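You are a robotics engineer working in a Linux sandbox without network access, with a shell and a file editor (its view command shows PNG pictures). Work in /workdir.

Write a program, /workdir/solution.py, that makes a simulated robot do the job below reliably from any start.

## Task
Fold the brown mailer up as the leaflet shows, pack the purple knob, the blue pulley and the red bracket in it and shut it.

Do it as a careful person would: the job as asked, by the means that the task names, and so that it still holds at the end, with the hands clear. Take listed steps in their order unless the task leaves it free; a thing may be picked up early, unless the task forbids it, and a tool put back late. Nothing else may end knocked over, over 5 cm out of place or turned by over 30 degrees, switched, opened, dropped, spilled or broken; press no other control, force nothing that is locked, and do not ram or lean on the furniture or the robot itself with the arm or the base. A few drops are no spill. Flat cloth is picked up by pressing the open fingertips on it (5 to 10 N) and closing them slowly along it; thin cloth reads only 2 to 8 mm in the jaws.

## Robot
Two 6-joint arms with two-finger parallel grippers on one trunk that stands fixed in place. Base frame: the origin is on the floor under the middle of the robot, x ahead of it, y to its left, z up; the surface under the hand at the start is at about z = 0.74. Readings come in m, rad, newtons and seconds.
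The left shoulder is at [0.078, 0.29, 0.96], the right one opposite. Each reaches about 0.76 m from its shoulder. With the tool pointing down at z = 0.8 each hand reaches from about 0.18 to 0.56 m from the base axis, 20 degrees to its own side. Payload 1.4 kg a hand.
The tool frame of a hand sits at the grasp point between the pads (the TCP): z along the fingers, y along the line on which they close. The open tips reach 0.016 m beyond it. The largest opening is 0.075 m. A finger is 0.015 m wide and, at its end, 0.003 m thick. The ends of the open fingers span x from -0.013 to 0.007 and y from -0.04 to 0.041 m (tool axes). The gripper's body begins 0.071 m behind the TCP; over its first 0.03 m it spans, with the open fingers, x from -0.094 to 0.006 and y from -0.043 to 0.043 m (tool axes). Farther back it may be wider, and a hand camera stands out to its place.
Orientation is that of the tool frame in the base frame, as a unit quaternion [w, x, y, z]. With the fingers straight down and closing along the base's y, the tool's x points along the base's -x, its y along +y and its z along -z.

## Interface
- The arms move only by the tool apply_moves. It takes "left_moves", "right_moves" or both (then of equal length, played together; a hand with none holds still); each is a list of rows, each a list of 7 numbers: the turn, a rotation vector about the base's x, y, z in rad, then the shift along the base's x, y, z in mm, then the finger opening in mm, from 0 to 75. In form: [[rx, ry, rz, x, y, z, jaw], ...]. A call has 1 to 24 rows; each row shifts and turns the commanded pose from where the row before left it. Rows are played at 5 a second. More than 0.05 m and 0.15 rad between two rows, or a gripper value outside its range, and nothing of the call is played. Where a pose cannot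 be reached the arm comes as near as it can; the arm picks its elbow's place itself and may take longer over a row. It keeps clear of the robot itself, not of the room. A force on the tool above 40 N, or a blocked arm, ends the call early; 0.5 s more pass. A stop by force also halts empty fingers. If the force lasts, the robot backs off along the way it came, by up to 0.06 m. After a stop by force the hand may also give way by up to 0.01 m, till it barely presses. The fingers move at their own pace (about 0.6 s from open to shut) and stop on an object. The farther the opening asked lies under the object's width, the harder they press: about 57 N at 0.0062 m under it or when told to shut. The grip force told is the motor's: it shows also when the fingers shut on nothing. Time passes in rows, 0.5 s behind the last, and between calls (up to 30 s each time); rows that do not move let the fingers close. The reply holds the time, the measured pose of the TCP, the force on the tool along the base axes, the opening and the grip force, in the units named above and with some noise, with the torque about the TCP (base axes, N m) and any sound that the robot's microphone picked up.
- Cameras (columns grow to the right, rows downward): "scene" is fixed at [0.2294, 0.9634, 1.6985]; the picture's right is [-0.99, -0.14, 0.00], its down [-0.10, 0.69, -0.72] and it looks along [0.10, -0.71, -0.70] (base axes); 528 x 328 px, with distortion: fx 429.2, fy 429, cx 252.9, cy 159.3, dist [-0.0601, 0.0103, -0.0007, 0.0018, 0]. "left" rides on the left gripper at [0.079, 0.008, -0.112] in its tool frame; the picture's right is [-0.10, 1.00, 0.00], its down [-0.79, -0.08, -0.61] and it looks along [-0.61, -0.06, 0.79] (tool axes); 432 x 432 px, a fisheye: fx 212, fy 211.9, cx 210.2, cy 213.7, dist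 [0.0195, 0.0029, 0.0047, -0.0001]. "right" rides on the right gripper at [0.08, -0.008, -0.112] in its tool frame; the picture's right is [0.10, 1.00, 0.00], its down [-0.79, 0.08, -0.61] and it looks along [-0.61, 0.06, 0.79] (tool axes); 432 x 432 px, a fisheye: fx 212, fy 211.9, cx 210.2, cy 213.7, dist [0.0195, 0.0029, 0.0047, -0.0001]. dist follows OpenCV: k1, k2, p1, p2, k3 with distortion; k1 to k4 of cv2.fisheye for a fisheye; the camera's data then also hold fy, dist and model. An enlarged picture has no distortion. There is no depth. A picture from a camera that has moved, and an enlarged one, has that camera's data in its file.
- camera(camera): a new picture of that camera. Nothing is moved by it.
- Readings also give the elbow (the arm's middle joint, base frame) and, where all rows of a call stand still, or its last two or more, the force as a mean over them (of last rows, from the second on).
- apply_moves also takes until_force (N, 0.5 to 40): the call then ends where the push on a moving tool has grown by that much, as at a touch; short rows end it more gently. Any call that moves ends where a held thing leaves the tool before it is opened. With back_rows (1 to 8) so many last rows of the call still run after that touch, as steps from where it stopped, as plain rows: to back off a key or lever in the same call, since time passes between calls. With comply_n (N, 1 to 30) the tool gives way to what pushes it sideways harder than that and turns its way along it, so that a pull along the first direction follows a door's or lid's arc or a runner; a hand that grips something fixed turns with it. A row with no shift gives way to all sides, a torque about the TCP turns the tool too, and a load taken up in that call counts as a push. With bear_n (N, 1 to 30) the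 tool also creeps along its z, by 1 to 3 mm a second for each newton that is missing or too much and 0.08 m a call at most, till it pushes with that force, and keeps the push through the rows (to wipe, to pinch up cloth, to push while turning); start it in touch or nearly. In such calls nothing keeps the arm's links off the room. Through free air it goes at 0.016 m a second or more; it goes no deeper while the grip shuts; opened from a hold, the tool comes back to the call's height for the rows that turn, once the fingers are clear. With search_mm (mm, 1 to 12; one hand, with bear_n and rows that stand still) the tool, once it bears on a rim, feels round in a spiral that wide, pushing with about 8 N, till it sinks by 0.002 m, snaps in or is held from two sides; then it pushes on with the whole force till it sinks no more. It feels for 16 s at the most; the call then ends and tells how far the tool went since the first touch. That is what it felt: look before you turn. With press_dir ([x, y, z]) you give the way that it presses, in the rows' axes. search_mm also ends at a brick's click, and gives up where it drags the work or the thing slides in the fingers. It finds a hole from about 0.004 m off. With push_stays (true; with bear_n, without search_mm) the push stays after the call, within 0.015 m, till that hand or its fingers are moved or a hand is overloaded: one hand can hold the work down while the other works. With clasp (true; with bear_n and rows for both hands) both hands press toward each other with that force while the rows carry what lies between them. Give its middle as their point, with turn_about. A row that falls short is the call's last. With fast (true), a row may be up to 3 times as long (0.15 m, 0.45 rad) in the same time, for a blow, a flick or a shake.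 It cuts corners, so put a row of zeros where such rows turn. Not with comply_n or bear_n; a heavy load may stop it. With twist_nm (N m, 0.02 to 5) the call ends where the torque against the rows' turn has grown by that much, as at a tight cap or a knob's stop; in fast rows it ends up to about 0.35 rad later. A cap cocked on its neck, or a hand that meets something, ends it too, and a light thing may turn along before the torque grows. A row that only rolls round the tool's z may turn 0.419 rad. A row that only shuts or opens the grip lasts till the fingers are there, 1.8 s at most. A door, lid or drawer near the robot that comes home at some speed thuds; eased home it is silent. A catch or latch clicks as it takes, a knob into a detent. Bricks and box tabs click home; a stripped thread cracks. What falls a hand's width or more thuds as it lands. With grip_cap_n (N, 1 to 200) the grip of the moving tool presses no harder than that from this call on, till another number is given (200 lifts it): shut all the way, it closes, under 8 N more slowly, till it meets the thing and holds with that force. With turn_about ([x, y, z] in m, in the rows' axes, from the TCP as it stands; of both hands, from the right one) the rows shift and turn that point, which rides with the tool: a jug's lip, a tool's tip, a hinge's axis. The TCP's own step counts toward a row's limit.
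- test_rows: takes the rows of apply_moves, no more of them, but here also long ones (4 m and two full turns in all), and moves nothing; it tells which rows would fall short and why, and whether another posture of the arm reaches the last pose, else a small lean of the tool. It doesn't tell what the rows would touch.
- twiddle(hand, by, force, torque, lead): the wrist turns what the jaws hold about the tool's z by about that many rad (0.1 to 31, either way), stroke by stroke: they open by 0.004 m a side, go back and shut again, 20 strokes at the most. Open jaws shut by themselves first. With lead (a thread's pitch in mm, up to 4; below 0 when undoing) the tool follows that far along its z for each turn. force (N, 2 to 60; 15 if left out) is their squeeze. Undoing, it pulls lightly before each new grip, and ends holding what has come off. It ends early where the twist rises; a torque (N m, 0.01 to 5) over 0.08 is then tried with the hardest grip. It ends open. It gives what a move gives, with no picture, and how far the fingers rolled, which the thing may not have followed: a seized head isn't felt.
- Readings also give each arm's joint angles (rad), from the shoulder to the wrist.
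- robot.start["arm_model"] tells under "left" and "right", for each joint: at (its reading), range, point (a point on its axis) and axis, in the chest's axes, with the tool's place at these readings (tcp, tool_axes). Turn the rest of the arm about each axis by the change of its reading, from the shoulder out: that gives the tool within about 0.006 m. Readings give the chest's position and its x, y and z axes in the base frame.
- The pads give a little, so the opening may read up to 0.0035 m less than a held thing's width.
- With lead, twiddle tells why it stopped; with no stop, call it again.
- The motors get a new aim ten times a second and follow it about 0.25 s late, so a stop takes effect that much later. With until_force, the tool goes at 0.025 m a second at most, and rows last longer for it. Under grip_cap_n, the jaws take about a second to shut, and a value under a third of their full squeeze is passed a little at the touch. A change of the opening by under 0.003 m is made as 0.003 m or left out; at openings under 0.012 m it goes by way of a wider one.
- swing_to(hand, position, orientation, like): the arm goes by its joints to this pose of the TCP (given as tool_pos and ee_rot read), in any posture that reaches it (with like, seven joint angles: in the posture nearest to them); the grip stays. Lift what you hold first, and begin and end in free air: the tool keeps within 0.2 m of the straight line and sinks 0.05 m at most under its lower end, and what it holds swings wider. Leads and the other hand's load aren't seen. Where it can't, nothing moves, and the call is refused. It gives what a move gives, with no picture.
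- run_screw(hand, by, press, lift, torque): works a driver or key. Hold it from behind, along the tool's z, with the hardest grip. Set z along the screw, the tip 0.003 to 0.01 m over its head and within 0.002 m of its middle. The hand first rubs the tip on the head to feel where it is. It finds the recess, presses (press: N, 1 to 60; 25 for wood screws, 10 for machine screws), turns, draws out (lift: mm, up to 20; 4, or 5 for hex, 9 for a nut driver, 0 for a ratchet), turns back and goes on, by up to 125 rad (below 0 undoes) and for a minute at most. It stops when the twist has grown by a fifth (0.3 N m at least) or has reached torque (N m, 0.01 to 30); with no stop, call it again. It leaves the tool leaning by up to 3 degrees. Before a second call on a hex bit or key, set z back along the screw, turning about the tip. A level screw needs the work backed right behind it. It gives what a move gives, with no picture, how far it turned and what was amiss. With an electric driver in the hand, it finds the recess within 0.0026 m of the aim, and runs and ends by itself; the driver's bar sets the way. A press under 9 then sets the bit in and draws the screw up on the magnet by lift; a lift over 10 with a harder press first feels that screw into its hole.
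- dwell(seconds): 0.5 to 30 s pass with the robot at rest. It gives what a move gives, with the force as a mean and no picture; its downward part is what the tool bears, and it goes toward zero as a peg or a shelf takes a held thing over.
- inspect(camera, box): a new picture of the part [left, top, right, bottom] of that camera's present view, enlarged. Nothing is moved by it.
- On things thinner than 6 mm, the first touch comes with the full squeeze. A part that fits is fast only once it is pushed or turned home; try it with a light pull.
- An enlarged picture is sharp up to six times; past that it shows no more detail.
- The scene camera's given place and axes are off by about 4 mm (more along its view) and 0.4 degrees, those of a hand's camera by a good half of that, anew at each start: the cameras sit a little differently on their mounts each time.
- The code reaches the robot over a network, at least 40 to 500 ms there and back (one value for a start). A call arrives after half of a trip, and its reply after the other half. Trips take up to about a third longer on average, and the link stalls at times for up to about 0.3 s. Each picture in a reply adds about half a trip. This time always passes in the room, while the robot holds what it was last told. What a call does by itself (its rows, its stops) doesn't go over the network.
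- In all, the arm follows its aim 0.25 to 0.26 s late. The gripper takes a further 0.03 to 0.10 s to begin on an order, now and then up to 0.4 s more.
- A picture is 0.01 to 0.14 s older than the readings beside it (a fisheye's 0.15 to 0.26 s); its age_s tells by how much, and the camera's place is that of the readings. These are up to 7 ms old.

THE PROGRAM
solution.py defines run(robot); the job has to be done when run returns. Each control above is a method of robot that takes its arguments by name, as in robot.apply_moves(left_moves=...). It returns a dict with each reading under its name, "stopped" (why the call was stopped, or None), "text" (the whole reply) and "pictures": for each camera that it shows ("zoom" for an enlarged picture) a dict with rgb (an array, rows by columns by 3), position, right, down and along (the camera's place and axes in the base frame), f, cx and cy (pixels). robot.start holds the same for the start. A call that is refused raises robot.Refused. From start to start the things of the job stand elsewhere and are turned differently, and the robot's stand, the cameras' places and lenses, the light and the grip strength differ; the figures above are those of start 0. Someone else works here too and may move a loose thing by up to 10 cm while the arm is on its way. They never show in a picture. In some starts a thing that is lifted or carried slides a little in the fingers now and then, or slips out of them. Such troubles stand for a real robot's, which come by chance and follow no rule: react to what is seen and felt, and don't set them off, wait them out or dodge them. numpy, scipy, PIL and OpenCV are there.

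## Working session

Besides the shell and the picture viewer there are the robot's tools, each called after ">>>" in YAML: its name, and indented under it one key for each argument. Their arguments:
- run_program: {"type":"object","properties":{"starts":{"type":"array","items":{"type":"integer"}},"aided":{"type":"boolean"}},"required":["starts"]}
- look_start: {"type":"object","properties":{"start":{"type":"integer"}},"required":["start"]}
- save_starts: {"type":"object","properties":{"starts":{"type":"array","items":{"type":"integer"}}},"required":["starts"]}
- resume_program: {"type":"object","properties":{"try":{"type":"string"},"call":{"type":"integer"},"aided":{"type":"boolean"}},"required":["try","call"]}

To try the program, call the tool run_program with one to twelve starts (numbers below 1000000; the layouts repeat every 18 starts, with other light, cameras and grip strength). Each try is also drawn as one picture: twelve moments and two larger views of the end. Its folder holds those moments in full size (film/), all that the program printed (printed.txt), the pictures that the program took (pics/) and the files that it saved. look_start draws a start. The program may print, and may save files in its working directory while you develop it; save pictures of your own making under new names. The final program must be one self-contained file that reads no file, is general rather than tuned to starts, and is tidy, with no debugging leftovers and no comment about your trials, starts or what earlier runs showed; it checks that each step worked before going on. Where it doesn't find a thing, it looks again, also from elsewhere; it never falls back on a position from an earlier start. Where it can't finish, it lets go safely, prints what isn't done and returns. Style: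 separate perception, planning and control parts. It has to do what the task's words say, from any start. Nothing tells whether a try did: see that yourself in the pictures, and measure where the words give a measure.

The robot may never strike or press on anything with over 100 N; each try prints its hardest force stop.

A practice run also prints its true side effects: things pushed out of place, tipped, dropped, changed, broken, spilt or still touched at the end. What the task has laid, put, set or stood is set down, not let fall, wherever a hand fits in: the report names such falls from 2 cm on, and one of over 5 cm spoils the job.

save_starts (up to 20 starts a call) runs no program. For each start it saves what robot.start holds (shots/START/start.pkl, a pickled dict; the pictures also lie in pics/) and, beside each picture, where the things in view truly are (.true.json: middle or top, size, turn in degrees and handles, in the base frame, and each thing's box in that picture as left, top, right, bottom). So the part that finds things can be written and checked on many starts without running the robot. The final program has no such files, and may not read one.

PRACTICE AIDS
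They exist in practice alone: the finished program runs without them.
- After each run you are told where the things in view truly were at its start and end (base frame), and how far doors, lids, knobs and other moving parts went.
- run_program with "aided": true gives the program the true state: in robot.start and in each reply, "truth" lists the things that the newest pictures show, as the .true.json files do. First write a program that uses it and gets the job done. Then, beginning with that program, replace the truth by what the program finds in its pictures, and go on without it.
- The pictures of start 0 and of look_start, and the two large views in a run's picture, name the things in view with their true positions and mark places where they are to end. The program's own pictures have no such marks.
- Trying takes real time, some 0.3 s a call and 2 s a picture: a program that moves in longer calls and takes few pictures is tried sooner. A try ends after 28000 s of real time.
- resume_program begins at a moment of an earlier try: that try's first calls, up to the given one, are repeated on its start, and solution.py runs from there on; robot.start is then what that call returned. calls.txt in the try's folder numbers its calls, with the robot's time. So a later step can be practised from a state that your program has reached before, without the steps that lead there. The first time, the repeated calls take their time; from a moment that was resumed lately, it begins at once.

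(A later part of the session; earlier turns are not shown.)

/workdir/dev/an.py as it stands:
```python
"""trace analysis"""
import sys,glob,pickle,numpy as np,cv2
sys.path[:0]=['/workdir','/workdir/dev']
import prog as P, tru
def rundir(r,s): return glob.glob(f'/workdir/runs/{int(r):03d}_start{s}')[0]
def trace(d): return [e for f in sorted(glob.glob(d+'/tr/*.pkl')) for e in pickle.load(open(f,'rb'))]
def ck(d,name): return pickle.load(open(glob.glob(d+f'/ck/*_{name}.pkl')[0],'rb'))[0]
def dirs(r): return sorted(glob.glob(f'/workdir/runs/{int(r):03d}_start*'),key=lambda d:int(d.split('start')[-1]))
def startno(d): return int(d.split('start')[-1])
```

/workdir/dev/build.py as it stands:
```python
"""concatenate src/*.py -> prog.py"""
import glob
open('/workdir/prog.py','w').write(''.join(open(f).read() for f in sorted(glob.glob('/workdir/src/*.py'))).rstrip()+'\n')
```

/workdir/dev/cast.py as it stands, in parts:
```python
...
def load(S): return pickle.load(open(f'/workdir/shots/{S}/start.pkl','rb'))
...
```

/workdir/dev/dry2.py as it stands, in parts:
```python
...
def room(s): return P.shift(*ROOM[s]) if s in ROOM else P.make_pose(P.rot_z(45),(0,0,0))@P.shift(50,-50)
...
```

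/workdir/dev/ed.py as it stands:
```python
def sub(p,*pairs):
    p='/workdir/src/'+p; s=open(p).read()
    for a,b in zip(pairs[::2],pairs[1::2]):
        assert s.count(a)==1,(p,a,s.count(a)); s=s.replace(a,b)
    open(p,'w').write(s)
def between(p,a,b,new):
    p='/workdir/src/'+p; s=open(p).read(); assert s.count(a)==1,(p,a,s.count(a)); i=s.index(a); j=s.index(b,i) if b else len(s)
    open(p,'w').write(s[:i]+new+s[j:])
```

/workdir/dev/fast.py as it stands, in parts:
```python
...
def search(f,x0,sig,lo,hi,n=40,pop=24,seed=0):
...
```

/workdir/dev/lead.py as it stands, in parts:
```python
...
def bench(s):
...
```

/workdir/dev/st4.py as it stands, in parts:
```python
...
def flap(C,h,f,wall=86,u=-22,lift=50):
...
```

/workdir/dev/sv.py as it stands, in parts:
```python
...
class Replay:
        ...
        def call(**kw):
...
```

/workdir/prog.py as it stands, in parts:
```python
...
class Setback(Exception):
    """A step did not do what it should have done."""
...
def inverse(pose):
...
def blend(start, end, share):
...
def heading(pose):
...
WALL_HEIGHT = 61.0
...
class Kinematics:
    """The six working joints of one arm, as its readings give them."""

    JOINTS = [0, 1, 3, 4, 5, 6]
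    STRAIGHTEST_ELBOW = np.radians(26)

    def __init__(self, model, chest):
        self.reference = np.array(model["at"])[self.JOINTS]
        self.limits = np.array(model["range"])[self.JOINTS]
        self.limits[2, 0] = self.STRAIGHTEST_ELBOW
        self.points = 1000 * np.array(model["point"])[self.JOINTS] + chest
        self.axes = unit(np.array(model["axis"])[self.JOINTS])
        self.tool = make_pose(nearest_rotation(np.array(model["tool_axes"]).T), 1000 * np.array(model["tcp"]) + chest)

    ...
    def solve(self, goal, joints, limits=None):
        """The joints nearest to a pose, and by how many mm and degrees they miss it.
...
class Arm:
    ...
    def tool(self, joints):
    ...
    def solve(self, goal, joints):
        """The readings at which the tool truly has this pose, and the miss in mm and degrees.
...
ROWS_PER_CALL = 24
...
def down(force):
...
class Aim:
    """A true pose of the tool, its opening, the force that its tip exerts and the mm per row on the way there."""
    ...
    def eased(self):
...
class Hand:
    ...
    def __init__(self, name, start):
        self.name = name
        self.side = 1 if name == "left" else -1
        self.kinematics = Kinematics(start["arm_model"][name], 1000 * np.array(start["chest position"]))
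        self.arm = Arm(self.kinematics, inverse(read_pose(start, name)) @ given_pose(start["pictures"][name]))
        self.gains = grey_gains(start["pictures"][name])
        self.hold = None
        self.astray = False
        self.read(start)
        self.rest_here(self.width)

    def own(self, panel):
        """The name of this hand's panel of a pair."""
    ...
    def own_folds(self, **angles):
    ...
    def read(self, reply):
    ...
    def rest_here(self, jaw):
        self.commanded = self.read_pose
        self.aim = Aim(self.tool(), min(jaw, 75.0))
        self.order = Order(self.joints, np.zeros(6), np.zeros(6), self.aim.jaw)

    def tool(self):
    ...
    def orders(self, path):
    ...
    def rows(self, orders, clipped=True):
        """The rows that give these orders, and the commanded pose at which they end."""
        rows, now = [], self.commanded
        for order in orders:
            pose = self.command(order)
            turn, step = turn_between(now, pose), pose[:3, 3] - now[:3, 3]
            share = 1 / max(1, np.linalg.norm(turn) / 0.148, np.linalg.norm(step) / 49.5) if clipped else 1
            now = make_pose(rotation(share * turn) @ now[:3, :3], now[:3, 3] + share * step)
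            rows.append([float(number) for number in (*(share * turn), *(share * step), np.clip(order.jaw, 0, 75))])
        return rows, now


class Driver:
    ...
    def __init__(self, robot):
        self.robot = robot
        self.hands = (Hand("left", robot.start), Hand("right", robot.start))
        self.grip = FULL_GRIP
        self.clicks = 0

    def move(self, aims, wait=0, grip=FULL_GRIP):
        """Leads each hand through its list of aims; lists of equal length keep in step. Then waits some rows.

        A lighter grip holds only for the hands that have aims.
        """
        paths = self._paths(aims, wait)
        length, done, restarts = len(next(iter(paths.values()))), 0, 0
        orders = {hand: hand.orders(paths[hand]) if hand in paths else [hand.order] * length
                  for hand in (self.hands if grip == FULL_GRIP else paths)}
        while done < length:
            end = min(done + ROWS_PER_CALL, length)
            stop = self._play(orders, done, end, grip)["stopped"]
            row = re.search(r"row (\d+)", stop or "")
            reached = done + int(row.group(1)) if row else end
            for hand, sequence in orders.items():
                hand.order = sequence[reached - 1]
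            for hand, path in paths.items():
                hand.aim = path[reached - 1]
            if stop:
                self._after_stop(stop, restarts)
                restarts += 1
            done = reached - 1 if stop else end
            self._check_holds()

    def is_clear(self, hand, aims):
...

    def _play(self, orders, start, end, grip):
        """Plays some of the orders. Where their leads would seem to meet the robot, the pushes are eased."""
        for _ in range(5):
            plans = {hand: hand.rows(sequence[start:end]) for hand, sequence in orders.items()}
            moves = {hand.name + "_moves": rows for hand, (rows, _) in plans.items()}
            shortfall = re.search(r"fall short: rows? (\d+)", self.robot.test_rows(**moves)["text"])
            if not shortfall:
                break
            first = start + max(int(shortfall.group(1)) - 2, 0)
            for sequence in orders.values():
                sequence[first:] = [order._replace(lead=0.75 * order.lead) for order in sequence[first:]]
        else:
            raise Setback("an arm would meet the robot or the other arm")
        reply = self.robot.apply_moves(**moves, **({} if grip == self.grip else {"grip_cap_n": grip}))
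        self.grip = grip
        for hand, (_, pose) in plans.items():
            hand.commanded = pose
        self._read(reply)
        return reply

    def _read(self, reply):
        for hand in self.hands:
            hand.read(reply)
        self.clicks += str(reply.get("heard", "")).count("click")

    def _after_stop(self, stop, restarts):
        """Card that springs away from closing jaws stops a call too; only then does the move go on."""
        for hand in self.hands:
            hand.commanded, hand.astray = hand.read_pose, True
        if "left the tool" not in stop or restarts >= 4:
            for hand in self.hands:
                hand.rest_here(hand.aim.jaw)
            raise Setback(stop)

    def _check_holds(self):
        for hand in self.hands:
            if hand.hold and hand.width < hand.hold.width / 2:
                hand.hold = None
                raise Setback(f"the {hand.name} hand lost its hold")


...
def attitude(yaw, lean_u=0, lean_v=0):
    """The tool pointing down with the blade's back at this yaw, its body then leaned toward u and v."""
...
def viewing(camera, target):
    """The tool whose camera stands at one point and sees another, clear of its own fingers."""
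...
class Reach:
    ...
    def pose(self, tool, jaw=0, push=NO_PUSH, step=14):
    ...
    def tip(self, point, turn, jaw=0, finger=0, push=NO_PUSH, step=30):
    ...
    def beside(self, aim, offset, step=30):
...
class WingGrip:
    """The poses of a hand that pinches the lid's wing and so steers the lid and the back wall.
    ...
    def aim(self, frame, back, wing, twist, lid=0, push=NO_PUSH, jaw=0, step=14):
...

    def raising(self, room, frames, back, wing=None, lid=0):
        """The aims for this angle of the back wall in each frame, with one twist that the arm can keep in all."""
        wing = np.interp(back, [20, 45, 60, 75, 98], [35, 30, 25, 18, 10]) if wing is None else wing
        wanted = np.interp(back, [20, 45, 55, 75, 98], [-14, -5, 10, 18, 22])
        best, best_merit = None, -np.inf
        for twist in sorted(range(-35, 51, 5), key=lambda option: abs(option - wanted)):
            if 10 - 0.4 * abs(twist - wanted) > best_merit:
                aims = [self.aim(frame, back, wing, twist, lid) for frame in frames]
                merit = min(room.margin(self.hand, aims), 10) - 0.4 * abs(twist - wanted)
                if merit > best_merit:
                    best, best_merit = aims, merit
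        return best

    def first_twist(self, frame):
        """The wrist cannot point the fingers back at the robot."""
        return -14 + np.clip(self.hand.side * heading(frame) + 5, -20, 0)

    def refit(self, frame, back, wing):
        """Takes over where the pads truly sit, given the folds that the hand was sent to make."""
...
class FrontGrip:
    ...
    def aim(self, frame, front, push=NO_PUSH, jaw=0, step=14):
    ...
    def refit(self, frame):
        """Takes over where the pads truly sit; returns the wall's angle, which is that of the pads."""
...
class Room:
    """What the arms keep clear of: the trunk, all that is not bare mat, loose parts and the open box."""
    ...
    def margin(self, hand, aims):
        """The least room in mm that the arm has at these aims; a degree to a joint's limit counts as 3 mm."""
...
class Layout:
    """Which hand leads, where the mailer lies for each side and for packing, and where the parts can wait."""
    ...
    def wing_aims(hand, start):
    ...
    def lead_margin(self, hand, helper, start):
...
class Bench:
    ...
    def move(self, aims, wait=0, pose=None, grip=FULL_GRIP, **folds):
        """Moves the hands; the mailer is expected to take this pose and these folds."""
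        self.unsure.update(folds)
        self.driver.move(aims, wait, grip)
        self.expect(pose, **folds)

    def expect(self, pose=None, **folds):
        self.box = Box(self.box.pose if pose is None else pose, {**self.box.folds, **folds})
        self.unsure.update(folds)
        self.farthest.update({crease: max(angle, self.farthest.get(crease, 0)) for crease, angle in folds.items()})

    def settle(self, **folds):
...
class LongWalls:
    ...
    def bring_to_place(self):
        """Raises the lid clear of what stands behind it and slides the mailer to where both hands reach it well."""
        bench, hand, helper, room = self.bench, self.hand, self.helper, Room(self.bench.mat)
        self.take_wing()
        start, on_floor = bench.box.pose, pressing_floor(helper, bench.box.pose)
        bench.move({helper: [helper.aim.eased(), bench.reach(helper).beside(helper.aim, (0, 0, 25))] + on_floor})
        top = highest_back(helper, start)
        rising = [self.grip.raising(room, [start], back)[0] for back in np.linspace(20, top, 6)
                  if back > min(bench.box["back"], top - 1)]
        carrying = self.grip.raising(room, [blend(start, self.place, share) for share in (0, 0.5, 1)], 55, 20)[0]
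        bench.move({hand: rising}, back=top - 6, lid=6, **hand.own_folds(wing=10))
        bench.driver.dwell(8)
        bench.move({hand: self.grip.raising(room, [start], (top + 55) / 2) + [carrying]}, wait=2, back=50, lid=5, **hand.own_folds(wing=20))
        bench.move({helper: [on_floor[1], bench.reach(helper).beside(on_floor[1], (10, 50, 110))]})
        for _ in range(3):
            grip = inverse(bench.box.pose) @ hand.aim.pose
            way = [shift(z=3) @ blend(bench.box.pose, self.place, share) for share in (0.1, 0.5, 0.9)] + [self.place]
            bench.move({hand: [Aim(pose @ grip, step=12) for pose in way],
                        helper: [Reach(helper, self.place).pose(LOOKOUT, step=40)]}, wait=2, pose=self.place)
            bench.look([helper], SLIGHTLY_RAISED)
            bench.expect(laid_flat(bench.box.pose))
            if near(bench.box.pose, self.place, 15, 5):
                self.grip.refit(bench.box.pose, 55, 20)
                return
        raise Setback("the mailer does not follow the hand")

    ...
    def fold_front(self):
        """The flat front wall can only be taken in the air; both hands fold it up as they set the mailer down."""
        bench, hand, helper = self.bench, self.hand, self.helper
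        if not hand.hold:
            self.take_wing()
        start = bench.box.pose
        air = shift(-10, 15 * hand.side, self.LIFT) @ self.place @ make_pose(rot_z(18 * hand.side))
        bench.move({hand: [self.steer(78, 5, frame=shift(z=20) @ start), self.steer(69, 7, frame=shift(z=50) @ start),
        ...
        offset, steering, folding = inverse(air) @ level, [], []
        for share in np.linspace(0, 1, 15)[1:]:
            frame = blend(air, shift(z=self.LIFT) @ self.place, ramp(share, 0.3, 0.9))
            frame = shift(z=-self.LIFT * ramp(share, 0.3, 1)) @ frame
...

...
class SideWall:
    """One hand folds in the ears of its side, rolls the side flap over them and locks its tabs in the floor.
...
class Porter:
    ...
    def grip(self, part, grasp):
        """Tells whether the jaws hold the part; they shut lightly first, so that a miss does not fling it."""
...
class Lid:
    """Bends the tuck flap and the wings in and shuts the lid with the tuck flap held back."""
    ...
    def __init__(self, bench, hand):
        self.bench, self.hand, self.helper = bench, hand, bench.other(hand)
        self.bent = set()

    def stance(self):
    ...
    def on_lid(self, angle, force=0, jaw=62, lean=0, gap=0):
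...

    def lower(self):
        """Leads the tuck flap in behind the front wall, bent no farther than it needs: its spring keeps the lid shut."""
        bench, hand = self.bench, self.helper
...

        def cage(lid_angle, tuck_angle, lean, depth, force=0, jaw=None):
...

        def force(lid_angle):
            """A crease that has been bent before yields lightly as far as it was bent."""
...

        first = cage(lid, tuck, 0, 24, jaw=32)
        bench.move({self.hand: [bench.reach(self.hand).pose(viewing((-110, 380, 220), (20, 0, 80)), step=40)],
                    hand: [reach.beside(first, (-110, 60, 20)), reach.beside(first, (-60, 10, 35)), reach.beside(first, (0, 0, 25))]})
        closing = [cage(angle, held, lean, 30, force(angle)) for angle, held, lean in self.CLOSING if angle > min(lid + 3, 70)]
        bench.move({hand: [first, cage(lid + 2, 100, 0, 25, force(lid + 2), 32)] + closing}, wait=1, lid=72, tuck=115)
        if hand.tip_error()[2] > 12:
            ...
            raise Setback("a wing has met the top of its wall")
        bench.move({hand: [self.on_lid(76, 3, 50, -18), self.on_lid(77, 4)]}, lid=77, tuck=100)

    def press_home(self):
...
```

```bash
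cd /workdir && cp prog.py dev/prog_081.py && python3 - <<'E'
import sys; sys.path.insert(0,'dev')
from ed import *
sub('2_models.py','''    STRAIGHTEST_ELBOW = np.radians(26)
''','''    # Nearer to these ends of their ranges, the elbow and the wrist lose a way to move.
    LEAST_ELBOW, LEAST_WRIST = np.radians(26), np.radians(8)
''','''        self.limits[2, 0] = self.STRAIGHTEST_ELBOW
''','''        self.limits[[2, 4], 0] = self.LEAST_ELBOW, self.LEAST_WRIST
''')
sub('4_control.py','''        self.read(start)
        self.rest_here(self.width)
''','''        self.read(start)
        self.commanded = self.read_pose
        self.rest_here(self.width)
''','''        self.commanded = self.read_pose
        self.aim = Aim(self.tool(), min(jaw, 75.0))
''','''        self.aim = Aim(self.tool(), min(jaw, 75.0))
''','''        """The rows that give these orders, and the commanded pose at which they end."""
        rows, now = [], self.commanded
''','''        """The rows that give these orders, and the commanded pose after each."""
        rows, poses, now = [], [], self.commanded
''','''np.clip(order.jaw, 0, 75))])
        return rows, now
''','''np.clip(order.jaw, 0, 75))])
            poses.append(now)
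        return rows, poses
''','''        self.clicks = 0

''','''        self.clicks = 0
        self.progress = 0.0  # the share of the last move that was played

''','''        length, done, restarts = len(next(iter(paths.values()))), 0, 0
''','''        length, done, restarts, self.progress = len(next(iter(paths.values()))), 0, 0, 0.0
''','''            end = min(done + ROWS_PER_CALL, length)
            stop = self._play(orders, done, end, grip)["stopped"]
            row = re.search(r"row (\\d+)", stop or "")
            reached = done + int(row.group(1)) if row else end
            for hand, sequence in orders.items():
                hand.order = sequence[reached - 1]
            for hand, path in paths.items():
                hand.aim = path[reached - 1]
            if stop:
                self._after_stop(stop, restarts)
                restarts += 1
            done = reached - 1 if stop else end
            self._check_holds()
''','''            done, stop = self._play(orders, done, grip)
            self.progress = done / length
            for hand, sequence in orders.items():
                hand.order = sequence[done - 1]
            for hand, path in paths.items():
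                hand.aim = path[done - 1]
            if stop:
                self._after_stop(stop, restarts)
                restarts += 1
                done = min(done, length - 1)
            self._check_holds()
''')
between('4_control.py','    def _play(self','    def _read(self','''    def _plan(self, orders, start):
        """Each hand's rows and poses for one call. Where the leads would seem to meet the robot, the pushes are eased."""
        for _ in range(5):
            plans = {hand: hand.rows(sequence[start:start + ROWS_PER_CALL]) for hand, sequence in orders.items()}
            moves = {hand.name + "_moves": rows for hand, (rows, _) in plans.items()}
            meeting = re.search(r"row (\\d+): [^;]*would meet", self.robot.test_rows(**moves)["text"])
            if not meeting:
                return moves, {hand: poses for hand, (_, poses) in plans.items()}
            first = start + max(int(meeting.group(1)) - 2, 0)
            for sequence in orders.values():
                sequence[first:] = [order._replace(lead=0.75 * order.lead) for order in sequence[first:]]
        raise Setback("an arm would meet the robot or the other arm")

    def _play(self, orders, start, grip):
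        """Plays one call; returns how many of the orders are done, and why the call ended early if it did."""
        moves, poses = self._plan(orders, start)
        reply = self.robot.apply_moves(**moves, **({} if grip == self.grip else {"grip_cap_n": grip}))
        self.grip = grip
        self._read(reply)
        stop = reply["stopped"] or "; ".join(re.findall(r"\\w+ hand out of reach.*", reply["text"]))
        row = re.search(r"row (\\d+)", stop)
        played = int(row.group(1)) if row else len(next(iter(poses.values())))
        for hand in self.hands:
            if reply["stopped"] or hand.name + " hand out of reach" in stop:
                hand.commanded, hand.astray = hand.read_pose, True
            elif hand in poses:
                hand.commanded = poses[hand][played - 1]
        return start + played, stop

''')
between('4_control.py','    def _after_stop(self','    def _check_holds','''    def _after_stop(self, stop, restarts):
        """A move goes on after a row that fell short, and after card has sprung away from closing jaws."""
        if restarts >= 4 or not re.search("out of reach|left the tool", stop):
            for hand in self.hands:
                hand.rest_here(hand.aim.jaw)
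            raise Setback(stop)

''')
sub('6_bench.py','''        self.driver.move(aims, wait, grip)
        self.expect(pose, **folds)
''','''        try:
            self.driver.move(aims, wait, grip)
        except Setback:
            if pose is not None:
                self.expect(blend(self.box.pose, pose, self.driver.progress))
            raise
        self.expect(pose, **folds)
''')
between('5_planning.py','    def raising(self','    def first_twist','''    def raising(self, room, frames, back, wing=None, lid=0):
        """The aim for this angle of the back wall in the first frame, and the wing's angle at that aim.

        Its twist is one that the arm can keep in all the frames; where need be, the wing is bent farther.
        """
        wing = np.interp(back, [20, 45, 60, 75, 98], [35, 30, 25, 18, 10]) if wing is None else wing
        wanted = np.interp(back, [20, 45, 55, 75, 98], [-14, -5, 10, 18, 22])
        options = [(0.4 * abs(twist - wanted) + 0.7 * more, twist, wing + more) for twist in range(-35, 51, 5) for more in (0, 8, 16)]
        best, best_merit = None, -np.inf
        for cost, twist, angle in sorted(options):
            if 10 - cost > best_merit:
                aims = [self.aim(frame, back, angle, twist, lid) for frame in frames]
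                merit = min(room.margin(self.hand, aims), 10) - cost
                if merit > best_merit:
                    best, best_merit = (aims[0], angle), merit
        return best

''')
sub('7_steps.py','''        carrying = self.grip.raising(room, [blend(start, self.place, share) for share in (0, 0.5, 1)], 55, 20)[0]
''','''        carrying, wing = self.grip.raising(room, [blend(start, self.place, share) for share in (0, 0.5, 1)], 55, 20)
''','''        bench.move({hand: self.grip.raising(room, [start], (top + 55) / 2) + [carrying]}, wait=2, back=50, lid=5, **hand.own_folds(wing=20))
''','''        bench.move({hand: [self.grip.raising(room, [start], (top + 55) / 2)[0], carrying]},
                   wait=2, back=50, lid=5, **hand.own_folds(wing=wing))
''','self.grip.refit(bench.box.pose, 55, 20)','self.grip.refit(bench.box.pose, 55, wing)',
'''        for share in np.linspace(0, 1, 15)[1:]:
''','''        for share in np.r_[np.linspace(0, 1, 15)[1:-2], np.linspace(0.89, 1, 5)]:
''')
sub('7_steps.py','''        self.bent = set()
''','''        self.bent, self.closings = set(), 0
''','''        first = cage(lid, tuck, 0, 24, jaw=32)
        bench.move({self.hand: [bench.reach(self.hand).pose(viewing((-110, 380, 220), (20, 0, 80)), step=40)],
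                    hand: [reach.beside(first, (-110, 60, 20)), reach.beside(first, (-60, 10, 35)), reach.beside(first, (0, 0, 25))]})
        closing = [cage(angle, held, lean, 30, force(angle)) for angle, held, lean in self.CLOSING if angle > min(lid + 3, 70)]
''','''        first, holding = cage(lid, tuck, 0, 24, jaw=32), self.holding_down()
        bench.move({self.hand: holding,
                    hand: [reach.beside(first, (-110, 60, 20)), reach.beside(first, (-60, 10, 35)), reach.beside(first, (0, 0, 25))]})
        closing = [cage(angle, held + 4 * self.closings, lean, 30, force(angle))
                   for angle, held, lean in self.CLOSING if angle > min(lid + 3, 70)]
        self.closings += 1
''','''        bench.move({hand: [self.on_lid(76, 3, 50, -18), self.on_lid(77, 4)]}, lid=77, tuck=100)
''','''        bench.move({hand: [self.on_lid(76, 3, 50, -18), self.on_lid(77, 4)], self.hand: holding[-2::-1]}, lid=77, tuck=100)
''','''    def lower(self):
''','''    def holding_down(self):
        """The aims that press on the top of a side wall, beside the lid's way; else the box would slide from the tuck flap."""
        reach, turn = self.bench.reach(self.hand), attitude(0, -12, 36)
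        return [reach.tip((-30, 170, 130), turn), reach.tip((-10, 97, 78), turn, step=20),
                reach.tip((-10, 96, WALL_HEIGHT), turn, step=5), reach.tip((-10, 96, WALL_HEIGHT), turn, push=down(15))]

    def lower(self):
''')
E
python3 dev/build.py && T=-1 python3 dev/dryall.py; grep -n "fold_front" -A28 src/7_steps.py | sed -n 1,32p
```

```text
pry_wing:1642 lean 15r:-4 
pry_wing:1653 lean 12r:-5 15r:-10 
pry_wing:1658 lean 12r:-6 15r:-13 
pry_wing:1661 lean 12r:-6 15r:-10 
pry_wing:1661 gear 15r:-14 
pick:2096 plat 16r:-5 
grip:2114 plat 15l:-12 16r:-5 
grip:2115 gear 2r:-9 13r:-4 
grip:2115 plat 15l:-9 
grip:2119 gear 2r:-9 
grip:2119 plat 15l:-6 
set_down:2128 gear 2r:-5 13r:-3 
set_down:2132 gear 2r:-9 13r:-1 
put_aside:2156 plat 3r:-3 15l:-8 
put_in:2178 gear 2r:-2 13r:-3 
t 669.2
121:    def fold_front(self):
122-        """The flat front wall can only be taken in the air; both hands fold it up as they set the mailer down."""
123-        bench, hand, helper = self.bench, self.hand, self.helper
124-        if not hand.hold:
125-            self.take_wing()
126-        start = bench.box.pose
127-        air = shift(-10, 15 * hand.side, self.LIFT) @ self.place @ make_pose(rot_z(18 * hand.side))
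128-        bench.move({hand: [self.steer(78, 5, frame=shift(z=20) @ start), self.steer(69, 7, frame=shift(z=50) @ start),
129-                           self.steer(60, 8, frame=air, step=20)],
130-                    helper: [Reach(helper, air).pose(viewing((-170, 270, 150), (0, 0, 40)), 46, step=40)]},
131-                   wait=2, pose=shift(z=-12) @ air @ tilt(10), back=70)
132-        bench.look([helper], IN_THE_AIR)
133-        level = self.fork_front()
134-        grip = FrontGrip(helper)
135-        offset, steering, folding = inverse(air) @ level, [], []
136-        for share in np.r_[np.linspace(0, 1, 15)[1:-2], np.linspace(0.89, 1, 5)]:
137-            frame = blend(air, shift(z=self.LIFT) @ self.place, ramp(share, 0.3, 0.9))
138-            frame = shift(z=-self.LIFT * ramp(share, 0.3, 1)) @ frame
139-            steering.append(self.steer(60 + 24 * share, 8 - 5 * share, frame=frame, step=40))
140-            frame = frame @ blend(offset, np.eye(4), min(1, 1.5 * share)) @ tilt(26 * (1 - share))
141-            folding.append(grip.aim(frame, np.interp(share, [0, 0.3, 0.8], [14, 50, 90]), step=40))
142-        bench.move({hand: steering, helper: folding}, pose=self.place, back=84, front=90)
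143-        # In lightly shut jaws the card can turn, so that the floor comes to lie flat.
144-        bench.move({hand: [self.steer(84, -10, push=down(3))], helper: [folding[-1].but(push=down(7))]},
145-                   wait=8, grip=8, **hand.own_folds(wing=0))
146-        bench.release(hand)
147-
148-    def fork_front(self):
149-        """Takes the front wall between the open jaws; returns the mailer's frame without its tilt."""
```

```bash
cd /workdir && python3 - <<'E'
import pickle,glob,re,collections,os
c=collections.Counter()
for f in glob.glob('/workdir/runs/*/tr/*.pkl'):
    if int(f.split('/')[3][:3])<55: continue
    try: tr=pickle.load(open(f,'rb'))
    except Exception: continue
    for e in tr:
        if e['kind']=='note' and 'fall short' in e['text']:
            for m in re.findall(r'row \d+: ([^;]*);',e['text']): c[re.sub(r'\d','N',m)]+=1
print(c)
E
grep -rhoE "\(row [0-9]+: [^;]*;" runs/*/printed.txt | sed 's/[0-9]\+/N/g' | sort | uniq -c; T=10 python3 dev/dryall.py 0 12 15 17 | grep -E "^(lower|press_home|bring_to|fold_front)"
```

```text
Counter({"the arm would meet the robot's body": 65, 'joint N at its end (N is at the shoulder)': 26, "the arm can't take that pose from this posture": 12, 'the arm would meet the other arm': 4})
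      3 (row N: joint N at its end (N is at the shoulder);
      1 (row N: the arm would meet the other arm;
bring_to_place:1681 cam/wing 12l:1 
bring_to_place:1683 cam/wing 12l:6 
lower:2312 f+/tuck 0r:7 17r:7 
```

```bash
cd /workdir && python3 - <<'E'
import sys; sys.path.insert(0,'dev')
from ed import *
between('4_control.py','    def _plan(self','    def _play(self','''    def _plan(self, orders, start):
        """Each hand's rows and poses for one call. Where the leads would seem to be out of reach, the pushes are eased."""
        for _ in range(5):
            plans = {hand: hand.rows(sequence[start:start + ROWS_PER_CALL]) for hand, sequence in orders.items()}
            moves = {hand.name + "_moves": rows for hand, (rows, _) in plans.items()}
            verdict = self.robot.test_rows(**moves)["text"]
            shortfall = re.search(r"fall short: rows? (\\d+)", verdict)
            if not shortfall:
                break
            first = start + max(int(shortfall.group(1)) - 2, 0)
            for sequence in orders.values():
                sequence[first:] = [order._replace(lead=0.75 * order.lead) for order in sequence[first:]]
        if "would meet" in verdict:
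            raise Setback("an arm would meet the robot or the other arm")
        return moves, {hand: poses for hand, (_, poses) in plans.items()}

''')
E
python3 dev/build.py && cat > dev/t12c.py <<'E'
import sys,pickle,glob,numpy as np
sys.path[:0]=['/workdir','/workdir/dev']
import prog as P
for r,s in ((81,400620),(76,495030),(81,22273),(81,189854),(81,598641)):
    d=glob.glob(f'/workdir/runs/{r:03d}_*start{s}')[0]
    job,_=pickle.load(open(sorted(glob.glob(d+'/ck/*'))[1],'rb'))
    b=job.bench; L=job.layout; room=P.Room(b.mat)
    for h in b.hands: h.kinematics.limits[4,0]=P.Kinematics.LEAST_WRIST
    print(s%18,[(h.name,round(L.lead_margin(h,o,L.start))) for h,o in (b.hands,b.hands[::-1])])
    hand=L.leader; g=P.WingGrip(hand)
    def J(a):
        j,m,l=hand.arm.solve(a.pose,np.radians([20,20,90,40,90,0])); return f'{np.degrees(j[2:]).round()} l{l:.0f}'
    for back in (20,34,48,63,77,92,73):
        a,w=g.raising(room,[L.start],back); print('  ',back,round(w),J(a))
    a,w=g.raising(room,[P.blend(L.start,L.first,x) for x in (0,.5,1)],55,20)
    grip=P.inverse(L.start)@a.pose
    print('  carry',w,*[J(P.Aim(P.blend(L.start,L.first,x)@grip)) for x in (0,.2,.5,1)])
E
python3 dev/t12c.py
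```

```text
12 [('left', -55), ('right', -41)]
   20 35 [55. 14. 25.  9.] l0
   34 32 [ 51.  29.  18. -10.] l0
   48 29 [ 36.  59.  14. -40.] l0
   63 32 [ 43.  70.  26. -61.] l0
   77 25 [ 56.  72.  24. -81.] l0
   92 12 [  60.   78.   34. -105.] l0
   73 27 [ 55.  70.  21. -76.] l0
  carry 36 [ 44.  62.  27. -47.] l0 [ 64.  42.  29. -35.] l0 [ 84.  18.  33. -19.] l0 [109. -12.  44.   3.] l0
12 [('left', -45), ('right', -41)]
   20 35 [55. 15. 24.  9.] l0
   34 32 [ 50.  30.  17. -10.] l0
   48 37 [ 53.  47.  24. -33.] l0
   63 32 [ 43.  71.  26. -61.] l0
   77 25 [ 56.  72.  24. -81.] l0
   92 12 [  60.   79.   34. -105.] l0
   73 27 [ 54.  70.  21. -76.] l0
  carry 36 [ 44.  63.  27. -47.] l0 [ 64.  43.  28. -35.] l0 [ 85.  19.  32. -20.] l0 [110. -11.  43.   1.] l0
7 [('left', 15), ('right', -1)]
   20 35 [83.  4. 30.  8.] l0
   34 32 [92. -4. 25.  1.] l0
   48 29 [ 91.  10.  21. -20.] l0
   63 24 [ 84.  41.  23. -54.] l0
   77 17 [ 90.  46.  22. -74.] l0
   92 12 [102.  43.  19. -94.] l0
   73 19 [ 90.  42.  19. -68.] l0
  carry 20 [ 66.  57.  19. -57.] l0 [ 76.  38.  19. -42.] l0 [ 88.  12.  22. -21.] l0 [100. -19.  32.   3.] l0
8 [('left', 4), ('right', 15)]
   20 35 [119. -18.  32.   5.] l0
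   34 32 [126. -25.  26.  -2.] l0
   48 29 [126. -11.  22. -22.] l0
   63 24 [121.  19.  24. -54.] l0
   77 17 [126.  25.  22. -74.] l0
   92 12 [135.  24.  24. -90.] l0
   73 19 [126.  20.  19. -68.] l0
  carry 20 [110.  29.  19. -57.] l0 [108.  21.  19. -47.] l0 [106.   9.  21. -34.] l0 [ 99.  -6.  26. -17.] l0
15 [('left', -97), ('right', -60)]
   20 35 [ 77. -19.  59.  40.] l0
   34 32 [ 87. -31.  57.  33.] l0
   48 29 [ 91. -30.  52.  21.] l0
   63 24 [ 90. -14.  48.   2.] l0
   77 17 [ 98. -17.  47. -12.] l0
   92 12 [112. -32.  48. -22.] l0
   73 19 [100. -25.  46.  -5.] l0
  carry 20 [ 83. -16.  41.   9.] l0 [ 90. -19.  40.   9.] l0 [ 97. -23.  40.   8.] l0 [105. -25.  40.   7.] l0
```

```bash
cd /workdir && cat > dev/leads.py <<'E'
import sys,pickle,glob,numpy as np,collections
sys.path[:0]=['/workdir','/workdir/dev']
import prog as P
from multiprocessing import Pool
def one(d):
    s=int(d.split('start')[1])
    try: job,_=pickle.load(open(sorted(glob.glob(d+'/ck/*survey*'))[0],'rb'))
    except Exception as e: return None
    b=job.bench
    for h in b.hands: h.kinematics.limits[4,0]=P.Kinematics.LEAST_WRIST
    L=P.Layout.__new__(P.Layout); L.mat=b.mat
    return s%18,tuple(round(L.lead_margin(h,o,b.box.pose)) for h,o in (b.hands,b.hands[::-1]))
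R=collections.defaultdict(list)
for o in Pool(2).map(one,[d for d in sorted(glob.glob('/workdir/runs/0[678]*'))]):
    if o: R[o[0]].append(o[1])
for k in sorted(R): print(k,*sorted(set(R[k])))
E
python3 dev/leads.py
```

```text
0 (20, -15) (20, -7) (21, -15)
1 (-1, 34) (25, 34)
2 (-11, 45) (-10, 38) (-10, 45) (-10, 47)
3 (-12, 35) (-11, 35)
4 (-15, 5) (-15, 9)
5 (6, 20) (15, 19) (15, 20)
6 (14, 21) (14, 27) (14, 29)
7 (15, -10) (15, -9) (15, -1)
8 (4, 15) (10, 15) (13, 15)
9 (29, -9) (31, -15) (31, -6) (33, -15)
10 (-55, 19)
11 (19, 19)
12 (-55, -41) (-45, -251) (-45, -250) (-45, -247) (-45, -42) (-45, -41)
13 (25, 25) (25, 27) (35, 25)
14 (2, 47) (2, 50)
15 (-102, -60) (-101, -61) (-97, -61) (-97, -60) (-93, -60)
16 (14, -5) (15, -9) (15, 0) (15, 4)
17 (33, 14) (34, 14) (34, 15) (35, 10) (35, 14)
```

```bash
cd /workdir && cat > dev/leads2.py <<'E'
import sys,pickle,glob,numpy as np,collections
sys.path[:0]=['/workdir','/workdir/dev']
import prog as P
for d in sorted(glob.glob('/workdir/runs/0[5678]*')):
    s=int(d.split('start')[1])
    if s%18!=12: continue
    try: job,_=pickle.load(open(sorted(glob.glob(d+'/ck/*survey*'))[0],'rb'))
    except Exception as e: continue
    b=job.bench; room=P.Room(b.mat)
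    for h in b.hands: h.kinematics.limits[4,0]=P.Kinematics.LEAST_WRIST
    cks=sorted(glob.glob(d+'/ck/*'))
    try: lead=pickle.load(open(cks[1],'rb'))[0].layout.leader.name
    except Exception: lead=None
    print(d[14:],lead,cks[-1].split('/')[-1],b.box.pose[:2,3].round(),round(P.heading(b.box.pose)),[[round(room.margin(h,[a])) for a in P.Layout.wing_aims(h,b.box.pose)] for h in b.hands],round(room.margin(b.hands[1],P.Layout.wing_aims(b.hands[1],b.box.pose))))
E
python3 dev/leads2.py; python3 dev/moved.py 73 | head -20
```

```text
062_start12 left 0056_make_room.pkl [350. -14.] 37 [[25, -38, -45, -25, -3], [-247, 5, 15, 35, -13]] -247
063_start12 left 0056_make_room.pkl [350. -14.] 37 [[25, -38, -45, -25, -3], [-250, 5, 15, 35, -13]] -250
064_start12 left 0124_front_wall.pkl [350. -14.] 37 [[25, -38, -45, -25, -3], [-251, 5, 15, 35, -13]] -251
065_start12 left 0124_front_wall.pkl [350. -14.] 37 [[25, -38, -45, -25, -3], [-42, -6, -4, 11, -13]] -42
067_start30 left 0276_second_side.pkl [355.  -7.] 36 [[25, -38, -45, -15, -1], [-41, -6, -4, 13, -13]] -41
068_start48 left 0467_shut.pkl [350.   4.] 37 [[25, -38, -45, -15, -4], [-41, -6, -4, 12, -13]] -41
076_start495030 right 0494_shut.pkl [361. -21.] 36 [[29, -30, -45, -15, -1], [-41, -6, -4, 12, -13]] -41
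081_start400620 right 0068_make_room.pkl [359.   0.] 37 [[25, -45, -55, -25, 0], [-41, -6, -4, 12, -12]] -41
073_start139456
073_start158851
073_start248038
073_start301257
073_start448177
   285 put_in:2139 crank [ 456. -360.  766.]->[ 459. -361.  766.]
073_start530601
073_start557447
073_start584798
073_start671817
073_start74798
073_start768998
073_start898035
   228 fold_ear:1797 crank [506.  -3. 766.]->[519.   5. 765.]
   233 fold_ear:1806 crank [519.   5. 765.]->[516.   4. 765.]
   240 fold_ear:1797 crank [516.   4. 765.]->[525.   5. 765.]
   245 fold_ear:1806 crank [525.   5. 765.]->[522.   6. 765.]
   252 fold_ear:1797 crank gear [595.   7. 783.]->[597.   8. 783.]
   252 fold_ear:1797 gear holder [575. -20. 747.]->[577. -19. 747.]
   281 fold_ear:1797 crank [522.   6. 765.]->[531.   7. 765.]
```

```bash
cd /workdir && python3 dev/moved.py 68 2>&1 | grep -A6 "start48"; python3 dev/moved.py 67 2>&1| grep -A6 "start30"; python3 dev/moved.py 65 2>&1| grep -A6 "start12"; python3 dev/pt.py 76 495030 68 112 | cut -c1-200
```

```text
068_start48
068_start49
068_start51
068_start52
068_start53
067_start30
067_start33
   111 bring_to_place:1579 crank [506.  -3. 766.]->[509.  -2. 766.]
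   114 bring_to_place:1579 crank [509.  -2. 766.]->[514.   4. 765.]
   171 fold_ear:1717 crank [514.   4. 765.]->[517.   5. 765.]
   308 pick:1954 bearing plate [ 523. -141.  744.]->[ 525. -143.  744.]
067_start34
065_start12
065_start13
065_start17
065_start2
065_start5
065_start6
065_start9
   # 68 STEP making room True
68 84s making room T(355,-9,37) d[3,13,0,0,0,0]
70 88s pry_wing:1625 T(355,-9,37) d[3,13,0,0,0,0] |L e1,-1,0 r0 w0.0 |R e0,1,1 r5 w46.2
72 88s LOOK pry_wing:1627 T(355,-9,37) d[4,12,0,0,0,0] fit 242 0.99
74 92s pry_wing:1636 T(355,-9,37) d[4,12,0,0,0,0] |L e-4,6,-5 r1 w0.0 |R e-3,-1,-2 r10 w46.2
76 97s pry_wing:1641 T(355,-9,37) d[4,12,0,0,0,0] wR30/17 |L e-3,7,-5 r2 w0.0 |R e-2,-1,-1 r11 w46.2
80 104s pry_wing:1644 T(356,-9,37) d[4,12,0,0,0,0] wR35 |R e-3,1,-3 r1 w2.1
84 111s bring_to_place:1659 T(357,-8,37) d[5,12,0,0,0,0] |L e-1,7,-3 r1 w0.0 |R e-2,1,-2 r1 w2.1
86 117s bring_to_place:1664 T(356,-9,36) d[4,11,0,0,0,0] B88 L4 wR14/10 |R e4,-1,-5 r3 w2.1
89 129s bring_to_place:1666 T(356,-10,36) d[4,11,0,0,0,0] B50 L7 wR25/20 |R e-2,-2,-8 r9 w2.1
91 132s bring_to_place:1667 T(358,5,33) d[14,22,3,1,-1,-4] L3 wR22 |L e0,0,0 r0 w0.0 |R e-1,0,-5 r6 w2.1
   # 92 test_rows stop None heard None right hand would fall short: row 2, 3 (row 2: the arm can't take that pose from this posture; short by 0.01 m and 0.105 rad; another posture of the arm reaches t
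   # 93 test_rows stop None heard None right hand would fall short: row 2, 3 (row 2: the arm can't take that pose from this posture; short by 0.009 m and 0.087 rad; another posture of the arm reaches 
   # 94 test_rows stop None heard None right hand would fall short: row 2, 3 (row 2: the arm can't take that pose from this posture; short by 0.009 m and 0.087 rad; another posture of the arm reaches 
   # 95 test_rows stop None heard None right hand would fall short: row 2, 3 (row 2: the arm can't take that pose from this posture; short by 0.009 m and 0.087 rad; another posture of the arm reaches 
   # 96 test_rows stop None heard None right hand would fall short: row 2, 3 (row 2: the arm can't take that pose from this posture; short by 0.009 m and 0.087 rad; another posture of the arm reaches 
96 132s bring_to_place:1671 T(358,5,32) d[14,22,3,1,-1,-4] |L e0,0,0 r0 w0.0 |R e-1,0,-5 r6 w2.1
   # 96 SETBACK Setback('an arm would meet the robot or the other arm')
98 135s withdraw:1469 T(358,5,32) d[14,22,3,1,-1,-4] |L e0,0,1 r1 w30.4
100 138s withdraw:1469 T(356,5,32) d[13,23,0,0,0,-5] B45/50 L1/5 wR24/20 |R e-2,-1,-3 r10 w30.0
102 142s come_forward:1477 T(356,5,32) d[13,23,0,0,0,-5] |R e-1,0,-1 r0 w30.0
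104 146s take_stock:1486 T(356,5,32) d[13,23,0,0,0,-5] |L e-1,2,-1 r0 w30.4 |R e0,-1,-2 r1 w30.0
106 146s LOOK take_stock:1486 T(356,5,32) d[3,12,0,0,0,0] fit 287 0.97
108 154s pinch_raised_wing:1652 T(355,7,31) d[3,14,1,0,0,-1] |R e-1,1,-5 r1 w2.1
110 159s bring_to_place:1659 T(355,7,31) d[3,14,0,0,0,-1] L-2 |L e-2,6,-2 r1 w0.0 |R e-1,1,-5 r1 w2.1
112 162s bring_to_place:1664 T(355,6,31) d[2,13,0,0,0,-1] B89 L2/6 wR13/10 |R e3,1,-4 r3 w2.1
```

```bash
cd /workdir && cat > dev/sab.py <<'E'
"""one-off faults for trying the recovery paths"""
import os,sys,numpy as np
import prog as P
def miss_tuck():
    lower0=P.Lid.lower; C=P.Lid.CLOSING
    def lower(self):
        P.Lid.CLOSING=C if self.closings else tuple((a,min(t,92),l) for a,t,l in C)
        lower0(self)
    P.Lid.lower=lower
def weak_wing(which):
    in0=P.Lid.bend_in; bend0=P.Lid.bend; n=[0]
    def bend_in(self,hand,flap,bend,view,enough):
        weak=flap.startswith('wing') and hand is getattr(self,which) and not n[0]
        if weak:
            n[0]=1; dwell=self.bench.driver.dwell; self.bench.driver.dwell=lambda s:None
            P.Lid.bend=lambda s,h,aims,**o:bend0(s,h,aims[:-2] if len(aims)>10 else aims,**o)
            try: in0(self,hand,flap,bend,view,55)
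            finally: P.Lid.bend=bend0; del self.bench.driver.dwell
        else: in0(self,hand,flap,bend,view,enough)
    P.Lid.bend_in=bend_in
def fail_roll(cls):
    roll0=P.SideWall.roll; n=[0]
    def roll(self):
        if isinstance(self,cls) and not n[0]:
            n[0]=1; self.hand.is_caught=lambda:True
            try: roll0(self)
            finally: del self.hand.is_caught
        else: roll0(self)
    P.SideWall.roll=roll
def start(): return int(os.getcwd().split('start')[-1])
E
cat > solution.py <<'E'
import sys; sys.path[:0]=['/workdir','/workdir/dev']
def run(robot):
    import har,sab,prog as P
    s=sab.start()
    if s in (200,201,215): sab.miss_tuck()
    if s==203: sab.weak_wing('hand')
    if s==205: sab.weak_wing('helper')
    if s==206: sab.fail_roll(P.FirstSideWall)
    if s==207: sab.fail_roll(P.SecondSideWall)
    har.go(robot)
E
```

```text
(no output)
```

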